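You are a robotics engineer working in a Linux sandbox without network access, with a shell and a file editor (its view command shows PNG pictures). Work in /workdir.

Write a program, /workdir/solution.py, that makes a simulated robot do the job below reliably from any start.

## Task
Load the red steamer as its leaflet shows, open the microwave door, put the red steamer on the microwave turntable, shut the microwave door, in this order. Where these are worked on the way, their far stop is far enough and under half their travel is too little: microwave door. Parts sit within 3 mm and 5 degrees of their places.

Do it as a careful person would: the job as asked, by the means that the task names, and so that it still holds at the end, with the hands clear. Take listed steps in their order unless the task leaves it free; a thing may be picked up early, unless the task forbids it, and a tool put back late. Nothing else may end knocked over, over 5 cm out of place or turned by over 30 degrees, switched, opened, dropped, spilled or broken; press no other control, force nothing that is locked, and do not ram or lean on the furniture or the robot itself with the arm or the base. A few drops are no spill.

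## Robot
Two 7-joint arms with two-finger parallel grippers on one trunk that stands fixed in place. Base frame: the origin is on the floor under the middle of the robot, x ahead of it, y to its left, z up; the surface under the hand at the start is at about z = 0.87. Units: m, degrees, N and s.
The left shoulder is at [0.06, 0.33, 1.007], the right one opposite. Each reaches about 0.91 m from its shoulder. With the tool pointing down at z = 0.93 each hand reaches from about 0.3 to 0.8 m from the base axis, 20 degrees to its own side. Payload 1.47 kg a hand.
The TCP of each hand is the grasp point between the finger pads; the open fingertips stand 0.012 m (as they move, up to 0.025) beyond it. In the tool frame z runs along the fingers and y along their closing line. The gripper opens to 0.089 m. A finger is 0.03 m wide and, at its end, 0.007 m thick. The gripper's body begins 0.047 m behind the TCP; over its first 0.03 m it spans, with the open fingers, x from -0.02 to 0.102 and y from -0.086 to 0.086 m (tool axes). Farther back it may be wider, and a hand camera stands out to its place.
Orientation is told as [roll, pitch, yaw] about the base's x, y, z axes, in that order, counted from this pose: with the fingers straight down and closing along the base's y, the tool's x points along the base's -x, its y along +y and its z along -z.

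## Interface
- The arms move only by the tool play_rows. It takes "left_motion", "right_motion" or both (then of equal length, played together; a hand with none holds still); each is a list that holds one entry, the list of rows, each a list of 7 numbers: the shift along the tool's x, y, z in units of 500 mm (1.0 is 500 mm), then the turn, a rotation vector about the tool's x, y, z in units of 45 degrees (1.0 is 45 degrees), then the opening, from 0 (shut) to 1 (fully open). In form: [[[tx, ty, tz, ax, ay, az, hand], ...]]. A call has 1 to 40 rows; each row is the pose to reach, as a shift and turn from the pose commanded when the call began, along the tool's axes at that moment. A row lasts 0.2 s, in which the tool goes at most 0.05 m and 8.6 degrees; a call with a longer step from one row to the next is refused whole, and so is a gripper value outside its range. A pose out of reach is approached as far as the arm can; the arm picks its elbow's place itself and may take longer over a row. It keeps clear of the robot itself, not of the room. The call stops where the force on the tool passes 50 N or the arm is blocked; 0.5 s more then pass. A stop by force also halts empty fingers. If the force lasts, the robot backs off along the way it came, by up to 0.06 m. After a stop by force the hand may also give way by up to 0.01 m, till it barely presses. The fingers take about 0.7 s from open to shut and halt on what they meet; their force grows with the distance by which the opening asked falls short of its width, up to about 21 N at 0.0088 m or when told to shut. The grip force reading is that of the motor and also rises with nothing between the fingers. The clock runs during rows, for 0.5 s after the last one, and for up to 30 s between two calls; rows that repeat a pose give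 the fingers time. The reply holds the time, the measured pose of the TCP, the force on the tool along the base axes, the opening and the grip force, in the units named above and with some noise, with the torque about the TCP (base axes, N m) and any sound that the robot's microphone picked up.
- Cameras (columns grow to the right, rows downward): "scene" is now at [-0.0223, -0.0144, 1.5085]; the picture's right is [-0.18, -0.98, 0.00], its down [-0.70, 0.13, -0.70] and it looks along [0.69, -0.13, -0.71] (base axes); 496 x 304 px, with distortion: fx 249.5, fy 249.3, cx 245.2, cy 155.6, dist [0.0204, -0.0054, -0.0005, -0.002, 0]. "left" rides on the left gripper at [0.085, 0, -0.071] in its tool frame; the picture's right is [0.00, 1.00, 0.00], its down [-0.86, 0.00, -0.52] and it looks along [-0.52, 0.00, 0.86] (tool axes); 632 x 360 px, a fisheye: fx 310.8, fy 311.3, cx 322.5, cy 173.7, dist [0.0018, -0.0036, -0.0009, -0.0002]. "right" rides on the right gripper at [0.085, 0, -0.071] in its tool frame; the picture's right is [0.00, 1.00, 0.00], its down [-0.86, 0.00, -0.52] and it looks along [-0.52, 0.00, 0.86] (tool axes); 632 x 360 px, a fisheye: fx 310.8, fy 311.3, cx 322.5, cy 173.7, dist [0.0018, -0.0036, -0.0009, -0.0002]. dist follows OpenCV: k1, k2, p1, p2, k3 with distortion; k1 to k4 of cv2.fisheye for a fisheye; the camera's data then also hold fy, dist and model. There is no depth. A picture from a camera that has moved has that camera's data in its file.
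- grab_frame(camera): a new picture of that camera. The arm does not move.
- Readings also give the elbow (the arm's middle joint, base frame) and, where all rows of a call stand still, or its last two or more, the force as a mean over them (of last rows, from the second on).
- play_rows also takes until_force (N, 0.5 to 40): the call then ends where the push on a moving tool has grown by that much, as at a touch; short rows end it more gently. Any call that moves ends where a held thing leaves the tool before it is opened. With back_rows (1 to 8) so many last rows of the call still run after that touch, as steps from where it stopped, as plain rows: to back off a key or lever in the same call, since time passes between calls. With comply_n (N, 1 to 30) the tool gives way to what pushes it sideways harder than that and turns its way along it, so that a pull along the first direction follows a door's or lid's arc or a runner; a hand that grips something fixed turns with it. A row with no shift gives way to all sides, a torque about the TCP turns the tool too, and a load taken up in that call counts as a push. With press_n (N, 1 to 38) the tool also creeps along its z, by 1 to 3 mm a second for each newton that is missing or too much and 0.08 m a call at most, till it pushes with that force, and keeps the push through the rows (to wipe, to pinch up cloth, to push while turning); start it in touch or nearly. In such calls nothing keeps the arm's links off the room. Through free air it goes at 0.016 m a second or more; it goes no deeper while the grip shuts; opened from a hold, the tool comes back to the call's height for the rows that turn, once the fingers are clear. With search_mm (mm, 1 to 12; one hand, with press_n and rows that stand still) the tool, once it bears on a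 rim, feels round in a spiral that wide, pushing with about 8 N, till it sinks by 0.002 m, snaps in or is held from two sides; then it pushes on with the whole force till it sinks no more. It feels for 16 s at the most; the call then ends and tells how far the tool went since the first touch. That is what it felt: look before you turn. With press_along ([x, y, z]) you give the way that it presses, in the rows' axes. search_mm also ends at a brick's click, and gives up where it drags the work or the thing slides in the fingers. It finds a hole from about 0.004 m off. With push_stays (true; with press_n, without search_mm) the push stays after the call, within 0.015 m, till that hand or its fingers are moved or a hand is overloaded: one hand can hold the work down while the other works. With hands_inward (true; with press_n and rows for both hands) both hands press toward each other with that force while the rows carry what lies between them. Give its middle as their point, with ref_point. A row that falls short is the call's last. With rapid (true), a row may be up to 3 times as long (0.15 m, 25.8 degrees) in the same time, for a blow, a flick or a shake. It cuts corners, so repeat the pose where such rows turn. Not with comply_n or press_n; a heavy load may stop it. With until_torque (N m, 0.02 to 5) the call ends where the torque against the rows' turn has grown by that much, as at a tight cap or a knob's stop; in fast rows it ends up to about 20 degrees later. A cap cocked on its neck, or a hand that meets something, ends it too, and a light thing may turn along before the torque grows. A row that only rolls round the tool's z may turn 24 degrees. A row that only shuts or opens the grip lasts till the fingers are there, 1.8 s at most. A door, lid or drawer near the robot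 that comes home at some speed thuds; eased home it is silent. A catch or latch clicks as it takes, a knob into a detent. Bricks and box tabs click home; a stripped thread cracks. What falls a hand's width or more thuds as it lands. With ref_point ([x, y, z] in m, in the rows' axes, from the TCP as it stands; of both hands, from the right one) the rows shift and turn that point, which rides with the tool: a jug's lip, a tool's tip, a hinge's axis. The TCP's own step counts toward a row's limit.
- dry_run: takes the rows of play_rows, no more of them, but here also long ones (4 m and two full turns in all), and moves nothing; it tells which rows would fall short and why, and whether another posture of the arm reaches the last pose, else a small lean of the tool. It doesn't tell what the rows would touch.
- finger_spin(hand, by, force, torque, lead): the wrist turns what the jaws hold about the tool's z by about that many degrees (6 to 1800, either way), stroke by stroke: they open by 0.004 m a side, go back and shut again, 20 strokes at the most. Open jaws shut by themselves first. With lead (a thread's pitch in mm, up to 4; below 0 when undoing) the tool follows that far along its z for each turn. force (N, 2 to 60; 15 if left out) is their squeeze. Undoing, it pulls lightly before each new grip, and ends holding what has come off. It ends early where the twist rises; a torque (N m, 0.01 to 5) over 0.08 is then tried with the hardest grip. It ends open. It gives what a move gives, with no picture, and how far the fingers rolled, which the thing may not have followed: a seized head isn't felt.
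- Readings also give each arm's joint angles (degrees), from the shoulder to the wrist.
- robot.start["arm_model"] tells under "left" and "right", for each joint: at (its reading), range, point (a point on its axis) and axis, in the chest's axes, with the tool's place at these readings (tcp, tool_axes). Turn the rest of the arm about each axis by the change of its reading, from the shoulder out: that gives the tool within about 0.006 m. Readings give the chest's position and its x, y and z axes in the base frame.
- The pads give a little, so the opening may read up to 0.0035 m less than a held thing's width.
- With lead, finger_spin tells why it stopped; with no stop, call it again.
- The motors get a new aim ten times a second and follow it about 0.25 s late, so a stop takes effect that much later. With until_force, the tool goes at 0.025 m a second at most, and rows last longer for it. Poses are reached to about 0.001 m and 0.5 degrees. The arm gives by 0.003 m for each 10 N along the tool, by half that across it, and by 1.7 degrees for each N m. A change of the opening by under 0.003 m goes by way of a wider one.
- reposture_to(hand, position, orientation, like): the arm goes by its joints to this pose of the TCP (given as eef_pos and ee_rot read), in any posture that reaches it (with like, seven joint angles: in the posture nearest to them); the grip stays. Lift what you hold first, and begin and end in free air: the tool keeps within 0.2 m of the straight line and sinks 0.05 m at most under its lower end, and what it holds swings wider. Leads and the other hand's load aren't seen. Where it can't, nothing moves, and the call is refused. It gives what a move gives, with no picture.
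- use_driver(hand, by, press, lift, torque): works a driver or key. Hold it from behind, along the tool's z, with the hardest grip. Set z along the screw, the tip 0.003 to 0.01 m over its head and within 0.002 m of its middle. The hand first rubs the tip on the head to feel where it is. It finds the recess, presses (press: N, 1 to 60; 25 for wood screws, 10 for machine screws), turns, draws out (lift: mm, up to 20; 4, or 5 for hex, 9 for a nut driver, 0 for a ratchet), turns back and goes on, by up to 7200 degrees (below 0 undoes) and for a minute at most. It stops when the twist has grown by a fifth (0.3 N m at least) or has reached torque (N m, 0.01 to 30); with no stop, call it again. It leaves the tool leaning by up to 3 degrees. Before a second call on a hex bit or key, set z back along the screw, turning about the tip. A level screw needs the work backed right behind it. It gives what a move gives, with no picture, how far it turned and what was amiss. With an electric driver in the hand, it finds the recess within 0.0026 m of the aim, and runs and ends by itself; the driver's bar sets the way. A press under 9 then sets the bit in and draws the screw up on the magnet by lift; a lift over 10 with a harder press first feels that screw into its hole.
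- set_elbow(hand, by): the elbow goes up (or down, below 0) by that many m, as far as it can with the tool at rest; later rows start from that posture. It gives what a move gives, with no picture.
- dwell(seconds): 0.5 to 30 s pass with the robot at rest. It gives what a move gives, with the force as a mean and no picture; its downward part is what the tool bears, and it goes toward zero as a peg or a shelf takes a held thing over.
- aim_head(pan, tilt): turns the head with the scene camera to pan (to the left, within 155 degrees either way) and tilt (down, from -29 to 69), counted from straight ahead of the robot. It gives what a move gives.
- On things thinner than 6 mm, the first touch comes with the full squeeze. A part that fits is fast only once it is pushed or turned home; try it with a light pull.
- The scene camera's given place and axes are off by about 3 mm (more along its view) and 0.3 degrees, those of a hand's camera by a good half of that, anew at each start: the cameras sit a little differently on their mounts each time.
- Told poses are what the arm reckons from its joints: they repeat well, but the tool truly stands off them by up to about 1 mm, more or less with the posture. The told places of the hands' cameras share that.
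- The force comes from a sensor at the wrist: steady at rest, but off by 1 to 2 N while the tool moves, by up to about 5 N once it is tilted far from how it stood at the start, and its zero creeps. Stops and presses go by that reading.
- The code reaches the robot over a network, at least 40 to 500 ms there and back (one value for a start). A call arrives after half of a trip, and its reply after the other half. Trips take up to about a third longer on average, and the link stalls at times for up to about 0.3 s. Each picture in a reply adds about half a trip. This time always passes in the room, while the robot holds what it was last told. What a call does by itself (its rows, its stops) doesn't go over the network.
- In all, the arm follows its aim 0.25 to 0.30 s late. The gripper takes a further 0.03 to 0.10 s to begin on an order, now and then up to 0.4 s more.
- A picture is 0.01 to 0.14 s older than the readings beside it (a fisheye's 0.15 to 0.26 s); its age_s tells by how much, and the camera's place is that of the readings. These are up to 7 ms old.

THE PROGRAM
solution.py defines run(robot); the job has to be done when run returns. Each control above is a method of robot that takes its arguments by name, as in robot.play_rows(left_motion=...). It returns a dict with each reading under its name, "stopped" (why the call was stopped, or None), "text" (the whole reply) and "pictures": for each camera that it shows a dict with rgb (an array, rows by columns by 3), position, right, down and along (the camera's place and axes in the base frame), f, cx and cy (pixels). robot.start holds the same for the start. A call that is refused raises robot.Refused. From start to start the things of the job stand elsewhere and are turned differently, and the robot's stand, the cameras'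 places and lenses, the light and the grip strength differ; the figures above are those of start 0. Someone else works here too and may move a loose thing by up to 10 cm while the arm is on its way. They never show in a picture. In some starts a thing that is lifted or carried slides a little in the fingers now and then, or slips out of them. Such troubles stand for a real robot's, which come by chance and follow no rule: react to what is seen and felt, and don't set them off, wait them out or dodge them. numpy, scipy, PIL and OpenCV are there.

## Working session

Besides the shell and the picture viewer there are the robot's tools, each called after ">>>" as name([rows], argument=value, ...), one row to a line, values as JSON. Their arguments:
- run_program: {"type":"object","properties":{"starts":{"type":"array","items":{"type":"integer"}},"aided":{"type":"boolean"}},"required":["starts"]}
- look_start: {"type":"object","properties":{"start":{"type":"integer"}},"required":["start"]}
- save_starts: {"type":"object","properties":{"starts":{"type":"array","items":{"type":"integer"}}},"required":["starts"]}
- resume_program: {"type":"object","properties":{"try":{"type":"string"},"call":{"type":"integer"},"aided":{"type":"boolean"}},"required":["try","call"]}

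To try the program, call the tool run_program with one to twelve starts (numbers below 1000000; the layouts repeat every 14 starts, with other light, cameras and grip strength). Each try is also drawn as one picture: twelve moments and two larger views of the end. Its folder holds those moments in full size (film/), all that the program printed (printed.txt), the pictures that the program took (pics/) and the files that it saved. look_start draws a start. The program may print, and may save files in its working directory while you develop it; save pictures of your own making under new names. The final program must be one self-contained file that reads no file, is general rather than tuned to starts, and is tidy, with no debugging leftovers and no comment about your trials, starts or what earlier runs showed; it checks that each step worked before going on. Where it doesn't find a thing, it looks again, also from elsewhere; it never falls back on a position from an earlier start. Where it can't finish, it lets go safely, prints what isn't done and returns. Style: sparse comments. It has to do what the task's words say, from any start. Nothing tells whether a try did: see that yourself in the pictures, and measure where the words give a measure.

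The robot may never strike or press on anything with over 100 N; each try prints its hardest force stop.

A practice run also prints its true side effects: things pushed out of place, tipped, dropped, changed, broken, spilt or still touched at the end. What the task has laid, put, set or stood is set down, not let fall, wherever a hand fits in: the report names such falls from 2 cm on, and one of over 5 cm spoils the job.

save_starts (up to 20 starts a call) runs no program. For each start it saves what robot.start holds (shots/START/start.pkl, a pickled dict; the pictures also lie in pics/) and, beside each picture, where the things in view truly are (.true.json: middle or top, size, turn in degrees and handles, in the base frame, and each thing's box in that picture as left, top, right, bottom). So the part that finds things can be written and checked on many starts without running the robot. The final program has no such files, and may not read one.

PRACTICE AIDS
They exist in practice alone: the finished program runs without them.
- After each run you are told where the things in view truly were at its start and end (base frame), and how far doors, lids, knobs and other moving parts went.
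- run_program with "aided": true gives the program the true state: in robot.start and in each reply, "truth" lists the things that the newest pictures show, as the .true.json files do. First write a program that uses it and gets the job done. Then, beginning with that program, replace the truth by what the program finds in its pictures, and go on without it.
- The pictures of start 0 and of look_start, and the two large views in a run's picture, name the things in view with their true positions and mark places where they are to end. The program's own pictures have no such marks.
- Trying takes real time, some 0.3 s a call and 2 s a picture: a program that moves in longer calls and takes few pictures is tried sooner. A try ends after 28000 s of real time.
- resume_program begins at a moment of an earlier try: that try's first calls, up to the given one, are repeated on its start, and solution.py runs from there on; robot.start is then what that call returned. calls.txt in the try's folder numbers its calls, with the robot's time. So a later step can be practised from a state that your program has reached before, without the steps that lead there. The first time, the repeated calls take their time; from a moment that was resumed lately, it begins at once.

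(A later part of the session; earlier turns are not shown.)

>>> run_program(starts=[140,141,142,143,144,145,146,147,148,149,150,151], aided=true)

```text
start 140: the program ran to its end; ended at 113 s after 72 calls; force stops 0; side effects: none; picture: runs/039_start140/film.png
truly, at the start (base frame, m): red steamer middle [0.321, -0.358, 0.885], turned 101.0 degrees; green steamer basket middle [0.296, -0.562, 0.899], turned -87.0 degrees; corn piece middle [0.527, -0.173, 0.886], turned 15.0 degrees; corn piece middle [0.74, -0.422, 0.886], turned 59.0 degrees; corn piece middle [0.615, -0.356, 0.89], turned -90.0 degrees; corn piece middle [0.593, -0.422, 0.89], turned 123.0 degrees; white steamer basket middle [0.313, -0.725, 0.899], turned -180.0 degrees; dumpling middle [0.623, -0.231, 0.889], turned 147.0 degrees; dumpling middle [0.514, -0.25, 0.889], turned -25.0 degrees; dumpling middle [0.555, -0.356, 0.889], turned -90.0 degrees; dumpling middle [0.527, -0.414, 0.889], turned -109.0 degrees; red steamer lid middle [0.314, -0.902, 0.888], turned -87.0 degrees; white vent plug middle [0.501, -0.311, 0.887], turned 140.0 degrees; microwave door middle [0.638, 0.154, 1.039], turned to 0.0 degrees (shut 0.0, open 100.0); microwave turntable top [0.792, 0.157, 0.948], turned -90.0 degrees; power level key middle [0.615, -0.08, 1.096], slid to -0.0 (shut 0.0, open 0.001)
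truly, at the end (base frame, m): red steamer middle [0.321, -0.358, 0.885], turned 101.0 degrees; green steamer basket middle [0.296, -0.562, 0.899], turned -87.0 degrees; corn piece middle [0.527, -0.173, 0.886], turned 15.0 degrees; corn piece middle [0.74, -0.422, 0.886], turned 59.0 degrees; corn piece middle [0.615, -0.356, 0.89], turned -90.0 degrees; corn piece middle [0.593, -0.422, 0.89], turned 123.0 degrees; white steamer basket middle [0.313, -0.725, 0.899], turned -180.0 degrees; dumpling middle [0.623, -0.231, 0.889], turned 147.0 degrees; dumpling middle [0.514, -0.25, 0.889], turned -25.0 degrees; dumpling middle [0.555, -0.356, 0.889], turned -90.0 degrees; dumpling middle [0.527, -0.414, 0.889], turned -109.0 degrees; red steamer lid middle [0.314, -0.902, 0.888], turned -87.0 degrees; white vent plug middle [0.501, -0.311, 0.887], turned 140.0 degrees; microwave door middle [0.638, 0.154, 1.039], turned to 0.0 degrees (shut 0.0, open 100.0); long steamer tray middle [0.305, -0.732, 0.875], turned -87.0 degrees; mug middle [0.53, -0.54, 0.917], turned -125.0 degrees
truly, parts that move: microwave door turns from 0 (shut) to 100 (open) degrees: 0 at the start, 0 to 0 on the way, 0 at the end; power level key slides from 0 (shut) to 1 (open) mm: -0 at the start, -0 to -0 on the way, -0 at the end; reheat key slides from 0 (shut) to 1 (open) mm: -0 at the start, -0 to -0 on the way, -0 at the end; hot drink key slides from 0 (shut) to 1 (open) mm: -0 at the start, -0 to -0 on the way, -0 at the end
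Stopped: the right arm finds no way to [ 0.28 -0.39  1.04]. Not done: find the things, set the base ready, put the green basket on, put the corn in, put the white basket on, put the dumplings in, put the lid on, push the vent plug in, open the door, put the steamer in, centre it on the turntable, shut the door.

start 141: the program ran to its end; ended at 935 s after 514 calls; force stops 0; side effects: none; picture: runs/039_start141/film.png
truly, at the start (base frame, m): red steamer middle [0.343, -0.339, 0.885], turned -88.0 degrees; green steamer basket middle [0.347, -0.526, 0.899], turned -92.0 degrees; corn piece middle [0.489, -0.245, 0.89], turned 23.0 degrees; corn piece middle [0.625, -0.258, 0.89], turned -32.0 degrees; corn piece middle [0.624, -0.381, 0.89], turned -40.0 degrees; corn piece middle [0.668, -0.476, 0.886], turned -90.0 degrees; white steamer basket middle [0.342, -0.696, 0.899], turned -92.0 degrees; dumpling middle [0.555, -0.234, 0.889], turned -90.0 degrees; dumpling middle [0.555, -0.295, 0.889], turned -90.0 degrees; dumpling middle [0.734, -0.308, 0.885], turned -170.0 degrees; dumpling middle [0.555, -0.417, 0.889], turned -90.0 degrees; red steamer lid middle [0.337, -0.866, 0.888], turned -92.0 degrees; white vent plug middle [0.485, -0.314, 0.887], turned 17.0 degrees; microwave door middle [0.638, 0.154, 1.039], turned to 0.0 degrees (shut 0.0, open 100.0); power level key middle [0.615, -0.08, 1.096], slid to -0.0 (shut 0.0, open 0.001); two key middle [0.615, -0.08, 1.076], slid to -0.0 (shut 0.0, open 0.001)
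truly, at the end (base frame, m): red steamer middle [0.769, 0.155, 0.963], turned -78.0 degrees; green steamer basket middle [0.791, 0.16, 0.997], turned 12.0 degrees; corn piece middle [0.765, 0.122, 0.998], turned 65.0 degrees; corn piece middle [0.816, 0.2, 0.999], turned 26.0 degrees; corn piece middle [0.831, 0.136, 0.998], turned 107.0 degrees; corn piece middle [0.751, 0.186, 0.998], turned -18.0 degrees; white steamer basket middle [0.791, 0.161, 1.041], turned 102.0 degrees; dumpling middle [0.831, 0.135, 1.041], turned 42.0 degrees; dumpling middle [0.754, 0.186, 1.041], turned 57.0 degrees; dumpling middle [0.767, 0.122, 1.041], turned -77.0 degrees; white vent plug middle [0.792, 0.16, 1.089], turned 118.0 degrees; microwave door middle [0.638, 0.154, 1.039], turned to 0.0 degrees (shut 0.0, open 100.0); long steamer tray middle [0.342, -0.696, 0.876], turned -92.0 degrees; mug middle [0.53, -0.54, 0.917], turned -125.0 degrees; mug middle [0.545, -0.68, 0.917], turned 160.0 degrees
truly, parts that move: microwave door turns from 0 (shut) to 100 (open) degrees: 0 at the start, 0 to 98.9 on the way, 0 at the end; power level key slides from 0 (shut) to 1 (open) mm: -0 at the start, -0 to -0 on the way, -0 at the end; two key slides from 0 (shut) to 1 (open) mm: -0 at the start, -0 to -0 on the way, -0 at the end; reheat key slides from 0 (shut) to 1 (open) mm: -0 at the start, -0 to -0 on the way, -0 at the end; hot drink key slides from 0 (shut) to 1 (open) mm: -0 at the start, -0 to -0 on the way, -0 at the end; four key slides from 0 (shut) to 1 (open) mm: -0 at the start, -0 to -0 on the way, -0 at the end; seven key slides from 0 (shut) to 1 (open) mm: -0 at the start, -0 to -0 on the way, -0 at the end; one key slides from 0 (shut) to 1 (open) mm: -0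 at the start, -0 to -0 on the way, -0 at the end
Done.

start 142: the program ran to its end; ended at 905 s after 515 calls; force stops 0; side effects: none; picture: runs/039_start142/film.png
truly, at the start (base frame, m): red steamer middle [0.347, -0.366, 0.885], turned -93.0 degrees; green steamer basket middle [0.368, -0.577, 0.899], turned 89.0 degrees; corn piece middle [0.737, -0.47, 0.886], turned -96.0 degrees; corn piece middle [0.748, -0.238, 0.886], turned -134.0 degrees; corn piece middle [0.615, -0.356, 0.89], turned -90.0 degrees; corn piece middle [0.615, -0.417, 0.89], turned -90.0 degrees; white steamer basket middle [0.347, -0.731, 0.899], turned -91.0 degrees; dumpling middle [0.527, -0.239, 0.889], turned 55.0 degrees; dumpling middle [0.739, -0.321, 0.885], turned -131.0 degrees; dumpling middle [0.555, -0.356, 0.889], turned -90.0 degrees; dumpling middle [0.555, -0.417, 0.889], turned -90.0 degrees; red steamer lid middle [0.345, -0.901, 0.888], turned -91.0 degrees; white vent plug middle [0.489, -0.177, 0.883], turned 132.0 degrees; microwave door middle [0.638, 0.154, 1.039], turned to 0.0 degrees (shut 0.0, open 100.0); power level key middle [0.615, -0.08, 1.096], slid to -0.0 (shut 0.0, open 0.001); four key middle [0.615, -0.066, 1.056], slid to -0.0 (shut 0.0, open 0.001)
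truly, at the end (base frame, m): red steamer middle [0.768, 0.154, 0.963], turned -77.0 degrees; green steamer basket middle [0.79, 0.158, 0.997], turned -167.0 degrees; corn piece middle [0.815, 0.198, 0.998], turned -22.0 degrees; corn piece middle [0.768, 0.119, 0.998], turned -31.0 degrees; corn piece middle [0.831, 0.133, 0.999], turned 117.0 degrees; white steamer basket middle [0.791, 0.158, 1.041], turned 103.0 degrees; dumpling middle [0.817, 0.198, 1.041], turned 99.0 degrees; dumpling middle [0.753, 0.183, 1.041], turned 74.0 degrees; dumpling middle [0.832, 0.134, 1.041], turned 14.0 degrees; white vent plug middle [0.791, 0.158, 1.089], turned -124.0 degrees; microwave door middle [0.638, 0.154, 1.039], turned to 0.0 degrees (shut 0.0, open 100.0); long steamer tray middle [0.347, -0.731, 0.876], turned -91.0 degrees; mug middle [0.53, -0.54, 0.917], turned -125.0 degrees; mug middle [0.545, -0.68, 0.917], turned 160.0 degrees
truly, parts that move: microwave door turns from 0 (shut) to 100 (open) degrees: 0 at the start, 0 to 98.8 on the way, 0 at the end; power level key slides from 0 (shut) to 1 (open) mm: -0 at the start, -0 to -0 on the way, -0 at the end; four key slides from 0 (shut) to 1 (open) mm: -0 at the start, -0 to -0 on the way, -0 at the end; reheat key slides from 0 (shut) to 1 (open) mm: -0 at the start, -0 to -0 on the way, -0 at the end; hot drink key slides from 0 (shut) to 1 (open) mm: -0 at the start, -0 to -0 on the way, -0 at the end; seven key slides from 0 (shut) to 1 (open) mm: -0 at the start, -0 to -0 on the way, -0 at the end; one key slides from 0 (shut) to 1 (open) mm: -0 at the start, -0 to -0 on the way, -0 at the end; eight key slides from 0 (shut) to 1 (open) mm: -0 at the start, -0 to -0 on the way, -0 at the end
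Done.

start 143: the program ran to its end; ended at 1035 s after 516 calls; force stops 0; side effects: none; picture: runs/039_start143/film.png
truly, at the start (base frame, m): red steamer middle [0.298, -0.242, 0.885], turned -90.0 degrees; green steamer basket middle [0.314, -0.483, 0.899], turned -90.0 degrees; corn piece middle [0.611, -0.127, 0.89], turned -94.0 degrees; corn piece middle [0.607, -0.187, 0.89], turned -94.0 degrees; corn piece middle [0.543, -0.209, 0.89], turned -110.0 degrees; corn piece middle [0.702, -0.366, 0.886], turned -165.0 degrees; white steamer basket middle [0.315, -0.653, 0.899], turned -90.0 degrees; dumpling middle [0.551, -0.123, 0.889], turned -94.0 degrees; dumpling middle [0.726, -0.266, 0.885], turned -170.0 degrees; dumpling middle [0.701, -0.167, 0.885], turned 106.0 degrees; dumpling middle [0.601, -0.297, 0.889], turned -41.0 degrees; red steamer lid middle [0.316, -0.823, 0.888], turned -90.0 degrees; white vent plug middle [0.476, -0.112, 0.887], turned 168.0 degrees; microwave door middle [0.638, 0.254, 1.039], turned to 0.0 degrees (shut 0.0, open 100.0); power level key middle [0.615, 0.02, 1.096], slid to -0.0 (shut 0.0, open 0.001); one key middle [0.615, 0.034, 1.076], slid to -0.0 (shut 0.0, open 0.001)
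truly, at the end (base frame, m): red steamer middle [0.769, 0.254, 0.963], turned -77.0 degrees; green steamer basket middle [0.791, 0.26, 0.997], turned 13.0 degrees; white steamer basket middle [0.792, 0.26, 1.041], turned 103.0 degrees; red steamer lid middle [0.792, 0.26, 1.074], turned 103.0 degrees; white vent plug middle [0.792, 0.26, 1.089], turned -89.0 degrees; microwave door middle [0.638, 0.254, 1.039], turned to 0.0 degrees (shut 0.0, open 100.0); microwave turntable top [0.792, 0.257, 0.948], turned -90.0 degrees; long steamer tray middle [0.315, -0.653, 0.876], turned -90.0 degrees; mug middle [0.545, -0.58, 0.917], turned 160.0 degrees; mug middle [0.53, -0.44, 0.917], turned -125.0 degrees; cereal bowl middle [0.565, -0.75, 0.904], turned -90.0 degrees
truly, parts that move: microwave door turns from 0 (shut) to 100 (open) degrees: 0 at the start, 0 to 99.4 on the way, 0 at the end; power level key slides from 0 (shut) to 1 (open) mm: -0 at the start, -0 to -0 on the way, -0 at the end; one key slides from 0 (shut) to 1 (open) mm: -0 at the start, -0 to -0 on the way, -0 at the end; reheat key slides from 0 (shut) to 1 (open) mm: -0 at the start, -0 to -0 on the way, -0 at the end; hot drink key slides from 0 (shut) to 1 (open) mm: -0 at the start, -0 to -0 on the way, -0 at the end; four key slides from 0 (shut) to 1 (open) mm: -0 at the start, -0 to -0 on the way, -0 at the end; nine key slides from 0 (shut) to 1 (open) mm: -0 at the start, -0 to -0 on the way, -0 at the end; eight key slides from 0 (shut) to 1 (open) mm: -0 at the start, -0 to -0 on the way, -0 at the end
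Done.

start 144: the program ran to its end; ended at 1032 s after 593 calls; force stops 0; side effects: none; picture: runs/039_start144/film.png
truly, at the start (base frame, m): red steamer middle [0.297, -0.345, 0.885], turned -88.0 degrees; green steamer basket middle [0.299, -0.535, 0.899], turned -89.0 degrees; corn piece middle [0.724, -0.371, 0.886], turned -103.0 degrees; corn piece middle [0.613, -0.294, 0.89], turned -90.0 degrees; corn piece middle [0.738, -0.226, 0.886], turned 54.0 degrees; corn piece middle [0.493, -0.43, 0.89], turned 78.0 degrees; white steamer basket middle [0.302, -0.705, 0.899], turned -89.0 degrees; dumpling middle [0.553, -0.233, 0.889], turned -90.0 degrees; dumpling middle [0.553, -0.294, 0.889], turned -90.0 degrees; dumpling middle [0.737, -0.459, 0.885], turned 115.0 degrees; dumpling middle [0.553, -0.416, 0.889], turned -90.0 degrees; red steamer lid middle [0.304, -0.875, 0.888], turned -89.0 degrees; white vent plug middle [0.536, -0.341, 0.887], turned -90.0 degrees; microwave door middle [0.638, 0.154, 1.039], turned to 0.0 degrees (shut 0.0, open 100.0); power level key middle [0.615, -0.08, 1.096], slid to -0.0 (shut 0.0, open 0.001); one key middle [0.615, -0.066, 1.076], slid to -0.0 (shut 0.0, open 0.001)
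truly, at the end (base frame, m): red steamer middle [0.769, 0.153, 0.963], turned -77.0 degrees; green steamer basket middle [0.791, 0.159, 0.997], turned 13.0 degrees; corn piece middle [0.817, 0.198, 0.999], turned -44.0 degrees; corn piece middle [0.831, 0.135, 0.998], turned 58.0 degrees; corn piece middle [0.752, 0.183, 0.998], turned 172.0 degrees; corn piece middle [0.767, 0.12, 0.998], turned 16.0 degrees; white steamer basket middle [0.791, 0.16, 1.041], turned 103.0 degrees; dumpling middle [0.817, 0.2, 1.042], turned -46.0 degrees; dumpling middle [0.753, 0.186, 1.041], turned 13.0 degrees; dumpling middle [0.768, 0.121, 1.041], turned 8.0 degrees; dumpling middle [0.831, 0.136, 1.041], turned 13.0 degrees; red steamer lid middle [0.791, 0.16, 1.074], turned 103.0 degrees; white vent plug middle [0.791, 0.16, 1.089], turned 13.0 degrees; microwave door middle [0.638, 0.154, 1.039], turned to 0.0 degrees (shut 0.0, open 100.0); long steamer tray middle [0.302, -0.705, 0.876], turned -89.0 degrees; mug middle [0.53, -0.54, 0.917], turned -125.0 degrees
truly, parts that move: microwave door turns from 0 (shut) to 100 (open) degrees: 0 at the start, 0 to 99.1 on the way, 0 at the end; power level key slides from 0 (shut) to 1 (open) mm: -0 at the start, -0 to -0 on the way, -0 at the end; one key slides from 0 (shut) to 1 (open) mm: -0 at the start, -0 to -0 on the way, -0 at the end; reheat key slides from 0 (shut) to 1 (open) mm: -0 at the start, -0 to -0 on the way, -0 at the end; hot drink key slides from 0 (shut) to 1 (open) mm: -0 at the start, -0 to -0 on the way, -0 at the end; four key slides from 0 (shut) to 1 (open) mm: -0 at the start, -0 to -0 on the way, -0 at the end; eight key slides from 0 (shut) to 1 (open) mm: -0 at the start, -0 to -0 on the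 way, -0 at the end; seven key slides from 0 (shut) to 1 (open) mm: -0 at the start, -0 to -0 on the way, -0 at the end
Done.

start 145: the program ran to its end; ended at 1118 s after 513 calls; force stops 0; side effects: none; picture: runs/039_start145/film.png
truly, at the start (base frame, m): red steamer middle [0.327, -0.304, 0.885], turned -93.0 degrees; green steamer basket middle [0.305, -0.481, 0.899], turned -91.0 degrees; corn piece middle [0.487, -0.293, 0.89], turned 25.0 degrees; corn piece middle [0.635, -0.141, 0.89], turned 150.0 degrees; corn piece middle [0.753, -0.215, 0.886], turned -157.0 degrees; corn piece middle [0.634, -0.321, 0.89], turned 17.0 degrees; white steamer basket middle [0.301, -0.651, 0.899], turned -91.0 degrees; dumpling middle [0.555, -0.133, 0.889], turned -90.0 degrees; dumpling middle [0.555, -0.194, 0.889], turned -90.0 degrees; dumpling middle [0.623, -0.228, 0.889], turned 165.0 degrees; dumpling middle [0.737, -0.301, 0.885], turned 14.0 degrees; red steamer lid middle [0.298, -0.821, 0.888], turned -91.0 degrees; white vent plug middle [0.474, -0.193, 0.887], turned 27.0 degrees; microwave door middle [0.638, 0.254, 1.039], turned to 0.0 degrees (shut 0.0, open 100.0); microwave turntable top [0.792, 0.257, 0.948], turned -90.0 degrees; power level key middle [0.615, 0.02, 1.096], slid to -0.0 (shut 0.0, open 0.001)
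truly, at the end (base frame, m): red steamer middle [0.769, 0.253, 0.963], turned -77.0 degrees; green steamer basket middle [0.79, 0.259, 0.997], turned 13.0 degrees; white steamer basket middle [0.79, 0.259, 1.041], turned 103.0 degrees; red steamer lid middle [0.791, 0.259, 1.074], turned 103.0 degrees; white vent plug middle [0.791, 0.259, 1.089], turned 145.0 degrees; microwave door middle [0.638, 0.254, 1.039], turned to 0.0 degrees (shut 0.0, open 100.0); long steamer tray middle [0.301, -0.651, 0.876], turned -91.0 degrees; mug middle [0.545, -0.58, 0.917], turned 160.0 degrees; mug middle [0.53, -0.44, 0.917], turned -125.0 degrees; cereal bowl middle [0.565, -0.75, 0.904], turned -90.0 degrees
truly, parts that move: microwave door turns from 0 (shut) to 100 (open) degrees: 0 at the start, 0 to 99.5 on the way, 0 at the end; power level key slides from 0 (shut) to 1 (open) mm: -0 at the start, -0 to -0 on the way, -0 at the end; reheat key slides from 0 (shut) to 1 (open) mm: -0 at the start, -0 to -0 on the way, -0 at the end; hot drink key slides from 0 (shut) to 1 (open) mm: -0 at the start, -0 to -0 on the way, -0 at the end; one key slides from 0 (shut) to 1 (open) mm: -0 at the start, -0 to -0 on the way, -0 at the end; nine key slides from 0 (shut) to 1 (open) mm: -0 at the start, -0 to -0 on the way, -0 at the end; steam veg key slides from 0 (shut) to 1 (open) mm: -0 at the start, -0 to -0 on the way, -0 at the end; oats key slides from 0 (shut) to 1 (open) mm: -0 at the start, -0 to -0 on the way, -0 at the end
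Done.

start 146: the program ran to its end; ended at 930 s after 510 calls; force stops 0; side effects: none; picture: runs/039_start146/film.png
truly, at the start (base frame, m): red steamer middle [0.321, -0.249, 0.885], turned -91.0 degrees; green steamer basket middle [0.303, -0.441, 0.899], turned -87.0 degrees; corn piece middle [0.493, -0.123, 0.89], turned 126.0 degrees; corn piece middle [0.743, -0.261, 0.886], turned 169.0 degrees; corn piece middle [0.495, -0.322, 0.89], turned 12.0 degrees; corn piece middle [0.615, -0.317, 0.89], turned -90.0 degrees; white steamer basket middle [0.299, -0.598, 0.899], turned 93.0 degrees; dumpling middle [0.555, -0.134, 0.889], turned -90.0 degrees; dumpling middle [0.705, -0.187, 0.885], turned -10.0 degrees; dumpling middle [0.575, -0.222, 0.889], turned 18.0 degrees; dumpling middle [0.555, -0.317, 0.889], turned -90.0 degrees; red steamer lid middle [0.323, -0.78, 0.888], turned -87.0 degrees; white vent plug middle [0.63, -0.142, 0.887], turned -48.0 degrees; microwave door middle [0.638, 0.254, 1.039], turned to 0.0 degrees (shut 0.0, open 100.0); power level key middle [0.615, 0.02, 1.096], slid to -0.0 (shut 0.0, open 0.001); one key middle [0.615, 0.034, 1.076], slid to -0.0 (shut 0.0, open 0.001)
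truly, at the end (base frame, m): red steamer middle [0.77, 0.254, 0.963], turned -77.0 degrees; green steamer basket middle [0.79, 0.259, 0.997], turned 13.0 degrees; white steamer basket middle [0.789, 0.259, 1.041], turned -77.0 degrees; red steamer lid middle [0.79, 0.259, 1.074], turned 103.0 degrees; white vent plug middle [0.79, 0.259, 1.089], turned 70.0 degrees; microwave door middle [0.638, 0.254, 1.039], turned to 0.0 degrees (shut 0.0, open 100.0); long steamer tray middle [0.313, -0.61, 0.876], turned -87.0 degrees; mug middle [0.545, -0.58, 0.917], turned 160.0 degrees; mug middle [0.53, -0.44, 0.917], turned -125.0 degrees; cereal bowl middle [0.565, -0.75, 0.904], turned -90.0 degrees
truly, parts that move: microwave door turns from 0 (shut) to 100 (open) degrees: 0 at the start, 0 to 99.2 on the way, 0 at the end; power level key slides from 0 (shut) to 1 (open) mm: -0 at the start, -0 to -0 on the way, -0 at the end; one key slides from 0 (shut) to 1 (open) mm: -0 at the start, -0 to -0 on the way, -0 at the end; reheat key slides from 0 (shut) to 1 (open) mm: -0 at the start, -0 to -0 on the way, -0 at the end; hot drink key slides from 0 (shut) to 1 (open) mm: -0 at the start, -0 to -0 on the way, -0 at the end; four key slides from 0 (shut) to 1 (open) mm: -0 at the start, -0 to -0 on the way, -0 at the end; nine key slides from 0 (shut) to 1 (open) mm: -0 at the start, -0 to -0 on the way, -0 at the end; eight key slides from 0 (shut) to 1 (open) mm: -0 at the start, -0 to -0 on the way, -0 at the end
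Done.

start 147: the program ran to its end; ended at 992 s after 555 calls; force stops 0; side effects: none; picture: runs/039_start147/film.png
truly, at the start (base frame, m): red steamer middle [0.355, -0.241, 0.885], turned -91.0 degrees; green steamer basket middle [0.363, -0.424, 0.899], turned -89.0 degrees; corn piece middle [0.732, -0.201, 0.886], turned 77.0 degrees; corn piece middle [0.681, -0.125, 0.89], turned -165.0 degrees; corn piece middle [0.792, -0.087, 0.886], turned -46.0 degrees; corn piece middle [0.742, -0.33, 0.886], turned -175.0 degrees; white steamer basket middle [0.367, -0.594, 0.899], turned -89.0 degrees; dumpling middle [0.56, -0.103, 0.889], turned 66.0 degrees; dumpling middle [0.751, -0.269, 0.885], turned 106.0 degrees; dumpling middle [0.571, -0.192, 0.889], turned 50.0 degrees; dumpling middle [0.605, -0.267, 0.889], turned -90.0 degrees; red steamer lid middle [0.371, -0.764, 0.888], turned -89.0 degrees; white vent plug middle [0.5, -0.266, 0.883], turned 63.0 degrees; microwave door middle [0.688, 0.304, 1.039], turned to 0.0 degrees (shut 0.0, open 100.0); power level key middle [0.665, 0.07, 1.096], slid to -0.0 (shut 0.0, open 0.001); one key middle [0.665, 0.084, 1.076], slid to -0.0 (shut 0.0, open 0.001)
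truly, at the end (base frame, m): red steamer middle [0.82, 0.304, 0.963], turned -77.0 degrees; green steamer basket middle [0.842, 0.31, 0.997], turned 13.0 degrees; white steamer basket middle [0.841, 0.311, 1.041], turned 103.0 degrees; red steamer lid middle [0.842, 0.311, 1.074], turned 103.0 degrees; white vent plug middle [0.842, 0.311, 1.089], turned -179.0 degrees; microwave door middle [0.688, 0.304, 1.039], turned to 0.0 degrees (shut 0.0, open 100.0); microwave turntable top [0.842, 0.307, 0.948], turned -90.0 degrees; long steamer tray middle [0.367, -0.594, 0.876], turned -89.0 degrees; mug middle [0.595, -0.53, 0.917], turned 160.0 degrees; cereal bowl middle [0.615, -0.7, 0.904], turned -90.0 degrees; mug middle [0.58, -0.39, 0.917], turned -125.0 degrees
truly, parts that move: microwave door turns from 0 (shut) to 100 (open) degrees: 0 at the start, 0 to 99.9 on the way, 0 at the end; power level key slides from 0 (shut) to 1 (open) mm: -0 at the start, -0 to -0 on the way, -0 at the end; one key slides from 0 (shut) to 1 (open) mm: -0 at the start, -0 to -0 on the way, -0 at the end; reheat key slides from 0 (shut) to 1 (open) mm: -0 at the start, -0 to -0 on the way, -0 at the end; hot drink key slides from 0 (shut) to 1 (open) mm: -0 at the start, -0 to -0 on the way, -0 at the end; four key slides from 0 (shut) to 1 (open) mm: -0 at the start, -0 to -0 on the way, -0 at the end; nine key slides from 0 (shut) to 1 (open) mm: -0 at the start, -0 to -0 on the way, -0 at the end; eight key slides from 0 (shut) to 1 (open) mm: -0 at the start, -0 to -0 on the way, -0 at the end
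Done.

start 148: the program ran to its end; ended at 1011 s after 514 calls; force stops 0; side effects: none; picture: runs/039_start148/film.png
truly, at the start (base frame, m): red steamer middle [0.334, -0.265, 0.885], turned -87.0 degrees; green steamer basket middle [0.292, -0.451, 0.899], turned -89.0 degrees; corn piece middle [0.492, -0.289, 0.89], turned 131.0 degrees; corn piece middle [0.73, -0.107, 0.886], turned 37.0 degrees; corn piece middle [0.636, -0.323, 0.89], turned -150.0 degrees; corn piece middle [0.75, -0.31, 0.886], turned 67.0 degrees; white steamer basket middle [0.295, -0.621, 0.899], turned -89.0 degrees; dumpling middle [0.555, -0.134, 0.889], turned -90.0 degrees; dumpling middle [0.555, -0.195, 0.889], turned -90.0 degrees; dumpling middle [0.718, -0.188, 0.885], turned -55.0 degrees; dumpling middle [0.555, -0.317, 0.889], turned -90.0 degrees; red steamer lid middle [0.298, -0.791, 0.888], turned -89.0 degrees; white vent plug middle [0.515, -0.083, 0.883], turned -113.0 degrees; microwave door middle [0.638, 0.254, 1.039], turned to 0.0 degrees (shut 0.0, open 100.0); power level key middle [0.615, 0.02, 1.096], slid to -0.0 (shut 0.0, open 0.001); one key middle [0.615, 0.034, 1.076], slid to -0.0 (shut 0.0, open 0.001)
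truly, at the end (base frame, m): red steamer middle [0.769, 0.254, 0.963], turned -78.0 degrees; green steamer basket middle [0.79, 0.258, 0.997], turned 12.0 degrees; white steamer basket middle [0.79, 0.258, 1.041], turned 102.0 degrees; red steamer lid middle [0.791, 0.257, 1.074], turned 102.0 degrees; white vent plug middle [0.791, 0.257, 1.089], turned -41.0 degrees; microwave door middle [0.638, 0.254, 1.039], turned to 0.0 degrees (shut 0.0, open 100.0); microwave turntable top [0.792, 0.257, 0.948], turned -90.0 degrees; long steamer tray middle [0.295, -0.621, 0.876], turned -89.0 degrees; mug middle [0.545, -0.58, 0.917], turned 160.0 degrees; mug middle [0.53, -0.44, 0.917], turned -125.0 degrees; cereal bowl middle [0.565, -0.75, 0.904], turned -90.0 degrees
truly, parts that move: microwave door turns from 0 (shut) to 100 (open) degrees: 0 at the start, 0 to 99.5 on the way, 0 at the end; power level key slides from 0 (shut) to 1 (open) mm: -0 at the start, -0 to -0 on the way, -0 at the end; one key slides from 0 (shut) to 1 (open) mm: -0 at the start, -0 to -0 on the way, -0 at the end; reheat key slides from 0 (shut) to 1 (open) mm: -0 at the start, -0 to -0 on the way, -0 at the end; hot drink key slides from 0 (shut) to 1 (open) mm: -0 at the start, -0 to -0 on the way, -0 at the end; four key slides from 0 (shut) to 1 (open) mm: -0 at the start, -0 to -0 on the way, -0 at the end; nine key slides from 0 (shut) to 1 (open) mm: -0 at the start, -0 to -0 on the way, -0 at the end; eight key slides from 0 (shut) to 1 (open) mm: -0 at the start, -0 to -0 on the way, -0 at the end
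Done.

start 149: the program ran to its end; ended at 1095 s after 519 calls; force stops 0; side effects: none; picture: runs/039_start149/film.png
truly, at the start (base frame, m): red steamer middle [0.343, -0.473, 0.885], turned -93.0 degrees; green steamer basket middle [0.318, -0.698, 0.899], turned -90.0 degrees; corn piece middle [0.717, -0.415, 0.886], turned 164.0 degrees; corn piece middle [0.615, -0.447, 0.89], turned 141.0 degrees; corn piece middle [0.745, -0.545, 0.886], turned 56.0 degrees; corn piece middle [0.615, -0.517, 0.89], turned -90.0 degrees; white steamer basket middle [0.317, -0.868, 0.899], turned -90.0 degrees; dumpling middle [0.751, -0.318, 0.885], turned 41.0 degrees; dumpling middle [0.555, -0.395, 0.889], turned -90.0 degrees; dumpling middle [0.555, -0.456, 0.889], turned -90.0 degrees; dumpling middle [0.555, -0.517, 0.889], turned -90.0 degrees; red steamer lid middle [0.316, -1.038, 0.888], turned -90.0 degrees; white vent plug middle [0.546, -0.332, 0.887], turned -169.0 degrees; microwave door middle [0.638, 0.054, 1.039], turned to 0.0 degrees (shut 0.0, open 100.0); one key middle [0.615, -0.166, 1.076], slid to -0.0 (shut 0.0, open 0.001); power level key middle [0.615, -0.18, 1.096], slid to -0.0 (shut 0.0, open 0.001)
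truly, at the end (base frame, m): red steamer middle [0.769, 0.054, 0.963], turned -77.0 degrees; green steamer basket middle [0.791, 0.059, 0.997], turned 103.0 degrees; corn piece middle [0.817, 0.099, 0.998], turned -138.0 degrees; corn piece middle [0.752, 0.085, 0.998], turned -56.0 degrees; corn piece middle [0.768, 0.021, 0.998], turned -52.0 degrees; corn piece middle [0.831, 0.035, 0.998], turned -77.0 degrees; white steamer basket middle [0.792, 0.059, 1.041], turned 103.0 degrees; dumpling middle [0.754, 0.084, 1.041], turned 72.0 degrees; dumpling middle [0.818, 0.098, 1.041], turned -2.0 degrees; dumpling middle [0.769, 0.02, 1.041], turned -77.0 degrees; white vent plug middle [0.792, 0.059, 1.089], turned -82.0 degrees; microwave door middle [0.638, 0.054, 1.039], turned to 0.0 degrees (shut 0.0, open 100.0); mug middle [0.53, -0.64, 0.917], turned -125.0 degrees; mug middle [0.545, -0.78, 0.917], turned 160.0 degrees; long steamer tray middle [0.317, -0.868, 0.876], turned -90.0 degrees; lunch tray middle [0.56, -0.425, 0.876], turned -90.0 degrees
truly, parts that move: microwave door turns from 0 (shut) to 100 (open) degrees: 0 at the start, 0 to 99.3 on the way, 0 at the end; one key slides from 0 (shut) to 1 (open) mm: -0 at the start, -0 to -0 on the way, -0 at the end; power level key slides from 0 (shut) to 1 (open) mm: -0 at the start, -0 to -0 on the way, -0 at the end; reheat key slides from 0 (shut) to 1 (open) mm: -0 at the start, -0 to -0 on the way, -0 at the end; hot drink key slides from 0 (shut) to 1 (open) mm: -0 at the start, -0 to -0 on the way, -0 at the end; soup key slides from 0 (shut) to 1 (open) mm: -0 at the start, -0 to -0 on the way, -0 at the end; ready meal key slides from 0 (shut) to 1 (open) mm: -0 at the start, -0 to -0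 on the way, -0 at the end; oats key slides from 0 (shut) to 1 (open) mm: -0 at the start, -0 to -0 on the way, -0 at the end
Done.

start 150: the program ran to its end; ended at 1033 s after 597 calls; force stops 0; side effects: none; picture: runs/039_start150/film.png
truly, at the start (base frame, m): red steamer middle [0.355, -0.295, 0.885], turned -3.0 degrees; green steamer basket middle [0.391, -0.502, 0.899], turned -92.0 degrees; corn piece middle [0.559, -0.124, 0.886], turned 126.0 degrees; corn piece middle [0.767, -0.254, 0.886], turned -126.0 degrees; corn piece middle [0.544, -0.368, 0.89], turned 156.0 degrees; corn piece middle [0.665, -0.367, 0.89], turned -90.0 degrees; white steamer basket middle [0.386, -0.672, 0.899], turned -92.0 degrees; dumpling middle [0.605, -0.184, 0.889], turned -90.0 degrees; dumpling middle [0.605, -0.245, 0.889], turned -90.0 degrees; dumpling middle [0.605, -0.306, 0.889], turned -90.0 degrees; dumpling middle [0.605, -0.367, 0.889], turned -90.0 degrees; red steamer lid middle [0.381, -0.842, 0.888], turned -92.0 degrees; white vent plug middle [0.535, -0.206, 0.887], turned -29.0 degrees; microwave door middle [0.688, 0.204, 1.039], turned to 0.0 degrees (shut 0.0, open 100.0); power level key middle [0.665, -0.03, 1.096], slid to -0.0 (shut 0.0, open 0.001); one key middle [0.665, -0.016, 1.076], slid to -0.0 (shut 0.0, open 0.001)
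truly, at the end (base frame, m): red steamer middle [0.82, 0.204, 0.963], turned -77.0 degrees; green steamer basket middle [0.842, 0.209, 0.997], turned 13.0 degrees; corn piece middle [0.804, 0.234, 0.998], turned -68.0 degrees; corn piece middle [0.882, 0.185, 0.998], turned 64.0 degrees; corn piece middle [0.817, 0.171, 0.998], turned -33.0 degrees; white steamer basket middle [0.842, 0.209, 1.041], turned 103.0 degrees; dumpling middle [0.819, 0.169, 1.041], turned -47.0 degrees; dumpling middle [0.868, 0.249, 1.041], turned -46.0 degrees; dumpling middle [0.804, 0.233, 1.041], turned 43.0 degrees; dumpling middle [0.882, 0.185, 1.041], turned 13.0 degrees; white vent plug middle [0.843, 0.209, 1.089], turned 73.0 degrees; microwave door middle [0.688, 0.204, 1.039], turned to 0.0 degrees (shut 0.0, open 100.0); long steamer tray middle [0.386, -0.672, 0.876], turned -92.0 degrees; mug middle [0.595, -0.63, 0.917], turned 160.0 degrees; mug middle [0.58, -0.49, 0.917], turned -125.0 degrees
truly, parts that move: microwave door turns from 0 (shut) to 100 (open) degrees: 0 at the start, 0 to 99.4 on the way, 0 at the end; power level key slides from 0 (shut) to 1 (open) mm: -0 at the start, -0 to -0 on the way, -0 at the end; one key slides from 0 (shut) to 1 (open) mm: -0 at the start, -0 to -0 on the way, -0 at the end; reheat key slides from 0 (shut) to 1 (open) mm: -0 at the start, -0 to -0 on the way, -0 at the end; hot drink key slides from 0 (shut) to 1 (open) mm: -0 at the start, -0 to -0 on the way, -0 at the end; four key slides from 0 (shut) to 1 (open) mm: -0 at the start, -0 to -0 on the way, -0 at the end; eight key slides from 0 (shut) to 1 (open) mm: -0 at the start, -0 to -0 on the way, -0 at the end; nine key slides from 0 (shut) to 1 (open) mm: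 -0 at the start, -0 to -0 on the way, -0 at the end
Done.

start 151: the program ran to its end; ended at 905 s after 533 calls; force stops 0; side effects: none; picture: runs/039_start151/film.png
truly, at the start (base frame, m): red steamer middle [0.328, -0.375, 0.885], turned -101.0 degrees; green steamer basket middle [0.311, -0.569, 0.899], turned -86.0 degrees; corn piece middle [0.569, -0.172, 0.886], turned 159.0 degrees; corn piece middle [0.631, -0.22, 0.89], turned 6.0 degrees; corn piece middle [0.756, -0.31, 0.886], turned -92.0 degrees; corn piece middle [0.615, -0.417, 0.89], turned -90.0 degrees; white steamer basket middle [0.323, -0.738, 0.899], turned -86.0 degrees; dumpling middle [0.505, -0.257, 0.889], turned 162.0 degrees; dumpling middle [0.613, -0.306, 0.889], turned -119.0 degrees; dumpling middle [0.513, -0.36, 0.889], turned -30.0 degrees; dumpling middle [0.555, -0.417, 0.889], turned -90.0 degrees; red steamer lid middle [0.334, -0.908, 0.888], turned -86.0 degrees; white vent plug middle [0.723, -0.453, 0.883], turned 70.0 degrees; microwave door middle [0.638, 0.154, 1.039], turned to 0.0 degrees (shut 0.0, open 100.0); power level key middle [0.615, -0.08, 1.096], slid to -0.0 (shut 0.0, open 0.001); one key middle [0.615, -0.066, 1.076], slid to -0.0 (shut 0.0, open 0.001)
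truly, at the end (base frame, m): red steamer middle [0.769, 0.154, 0.963], turned -77.0 degrees; green steamer basket middle [0.791, 0.159, 0.997], turned 103.0 degrees; corn piece middle [0.815, 0.198, 0.999], turned -128.0 degrees; corn piece middle [0.831, 0.134, 0.998], turned -161.0 degrees; corn piece middle [0.766, 0.121, 0.998], turned -33.0 degrees; white steamer basket middle [0.79, 0.16, 1.041], turned 103.0 degrees; dumpling middle [0.766, 0.122, 1.041], turned -155.0 degrees; dumpling middle [0.751, 0.185, 1.041], turned 28.0 degrees; dumpling middle [0.816, 0.199, 1.041], turned 28.0 degrees; dumpling middle [0.83, 0.135, 1.041], turned 13.0 degrees; white vent plug middle [0.791, 0.16, 1.089], turned -174.0 degrees; microwave door middle [0.638, 0.154, 1.039], turned to 0.0 degrees (shut 0.0, open 100.0); long steamer tray middle [0.323, -0.738, 0.876], turned -86.0 degrees; mug middle [0.53, -0.54, 0.917], turned -125.0 degrees; mug middle [0.545, -0.68, 0.917], turned 160.0 degrees
truly, parts that move: microwave door turns from 0 (shut) to 100 (open) degrees: 0 at the start, 0 to 99.6 on the way, 0 at the end; power level key slides from 0 (shut) to 1 (open) mm: -0 at the start, -0 to -0 on the way, -0 at the end; one key slides from 0 (shut) to 1 (open) mm: -0 at the start, -0 to -0 on the way, -0 at the end; reheat key slides from 0 (shut) to 1 (open) mm: -0 at the start, -0 to -0 on the way, -0 at the end; hot drink key slides from 0 (shut) to 1 (open) mm: -0 at the start, -0 to -0 on the way, -0 at the end; four key slides from 0 (shut) to 1 (open) mm: -0 at the start, -0 to -0 on the way, -0 at the end; eight key slides from 0 (shut) to 1 (open) mm: -0 at the start, -0 to -0 on the way, -0 at the end; seven key slides from 0 (shut) to 1 (open)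 mm: -0 at the start, -0 to -0 on the way, -0 at the end
Done.
```

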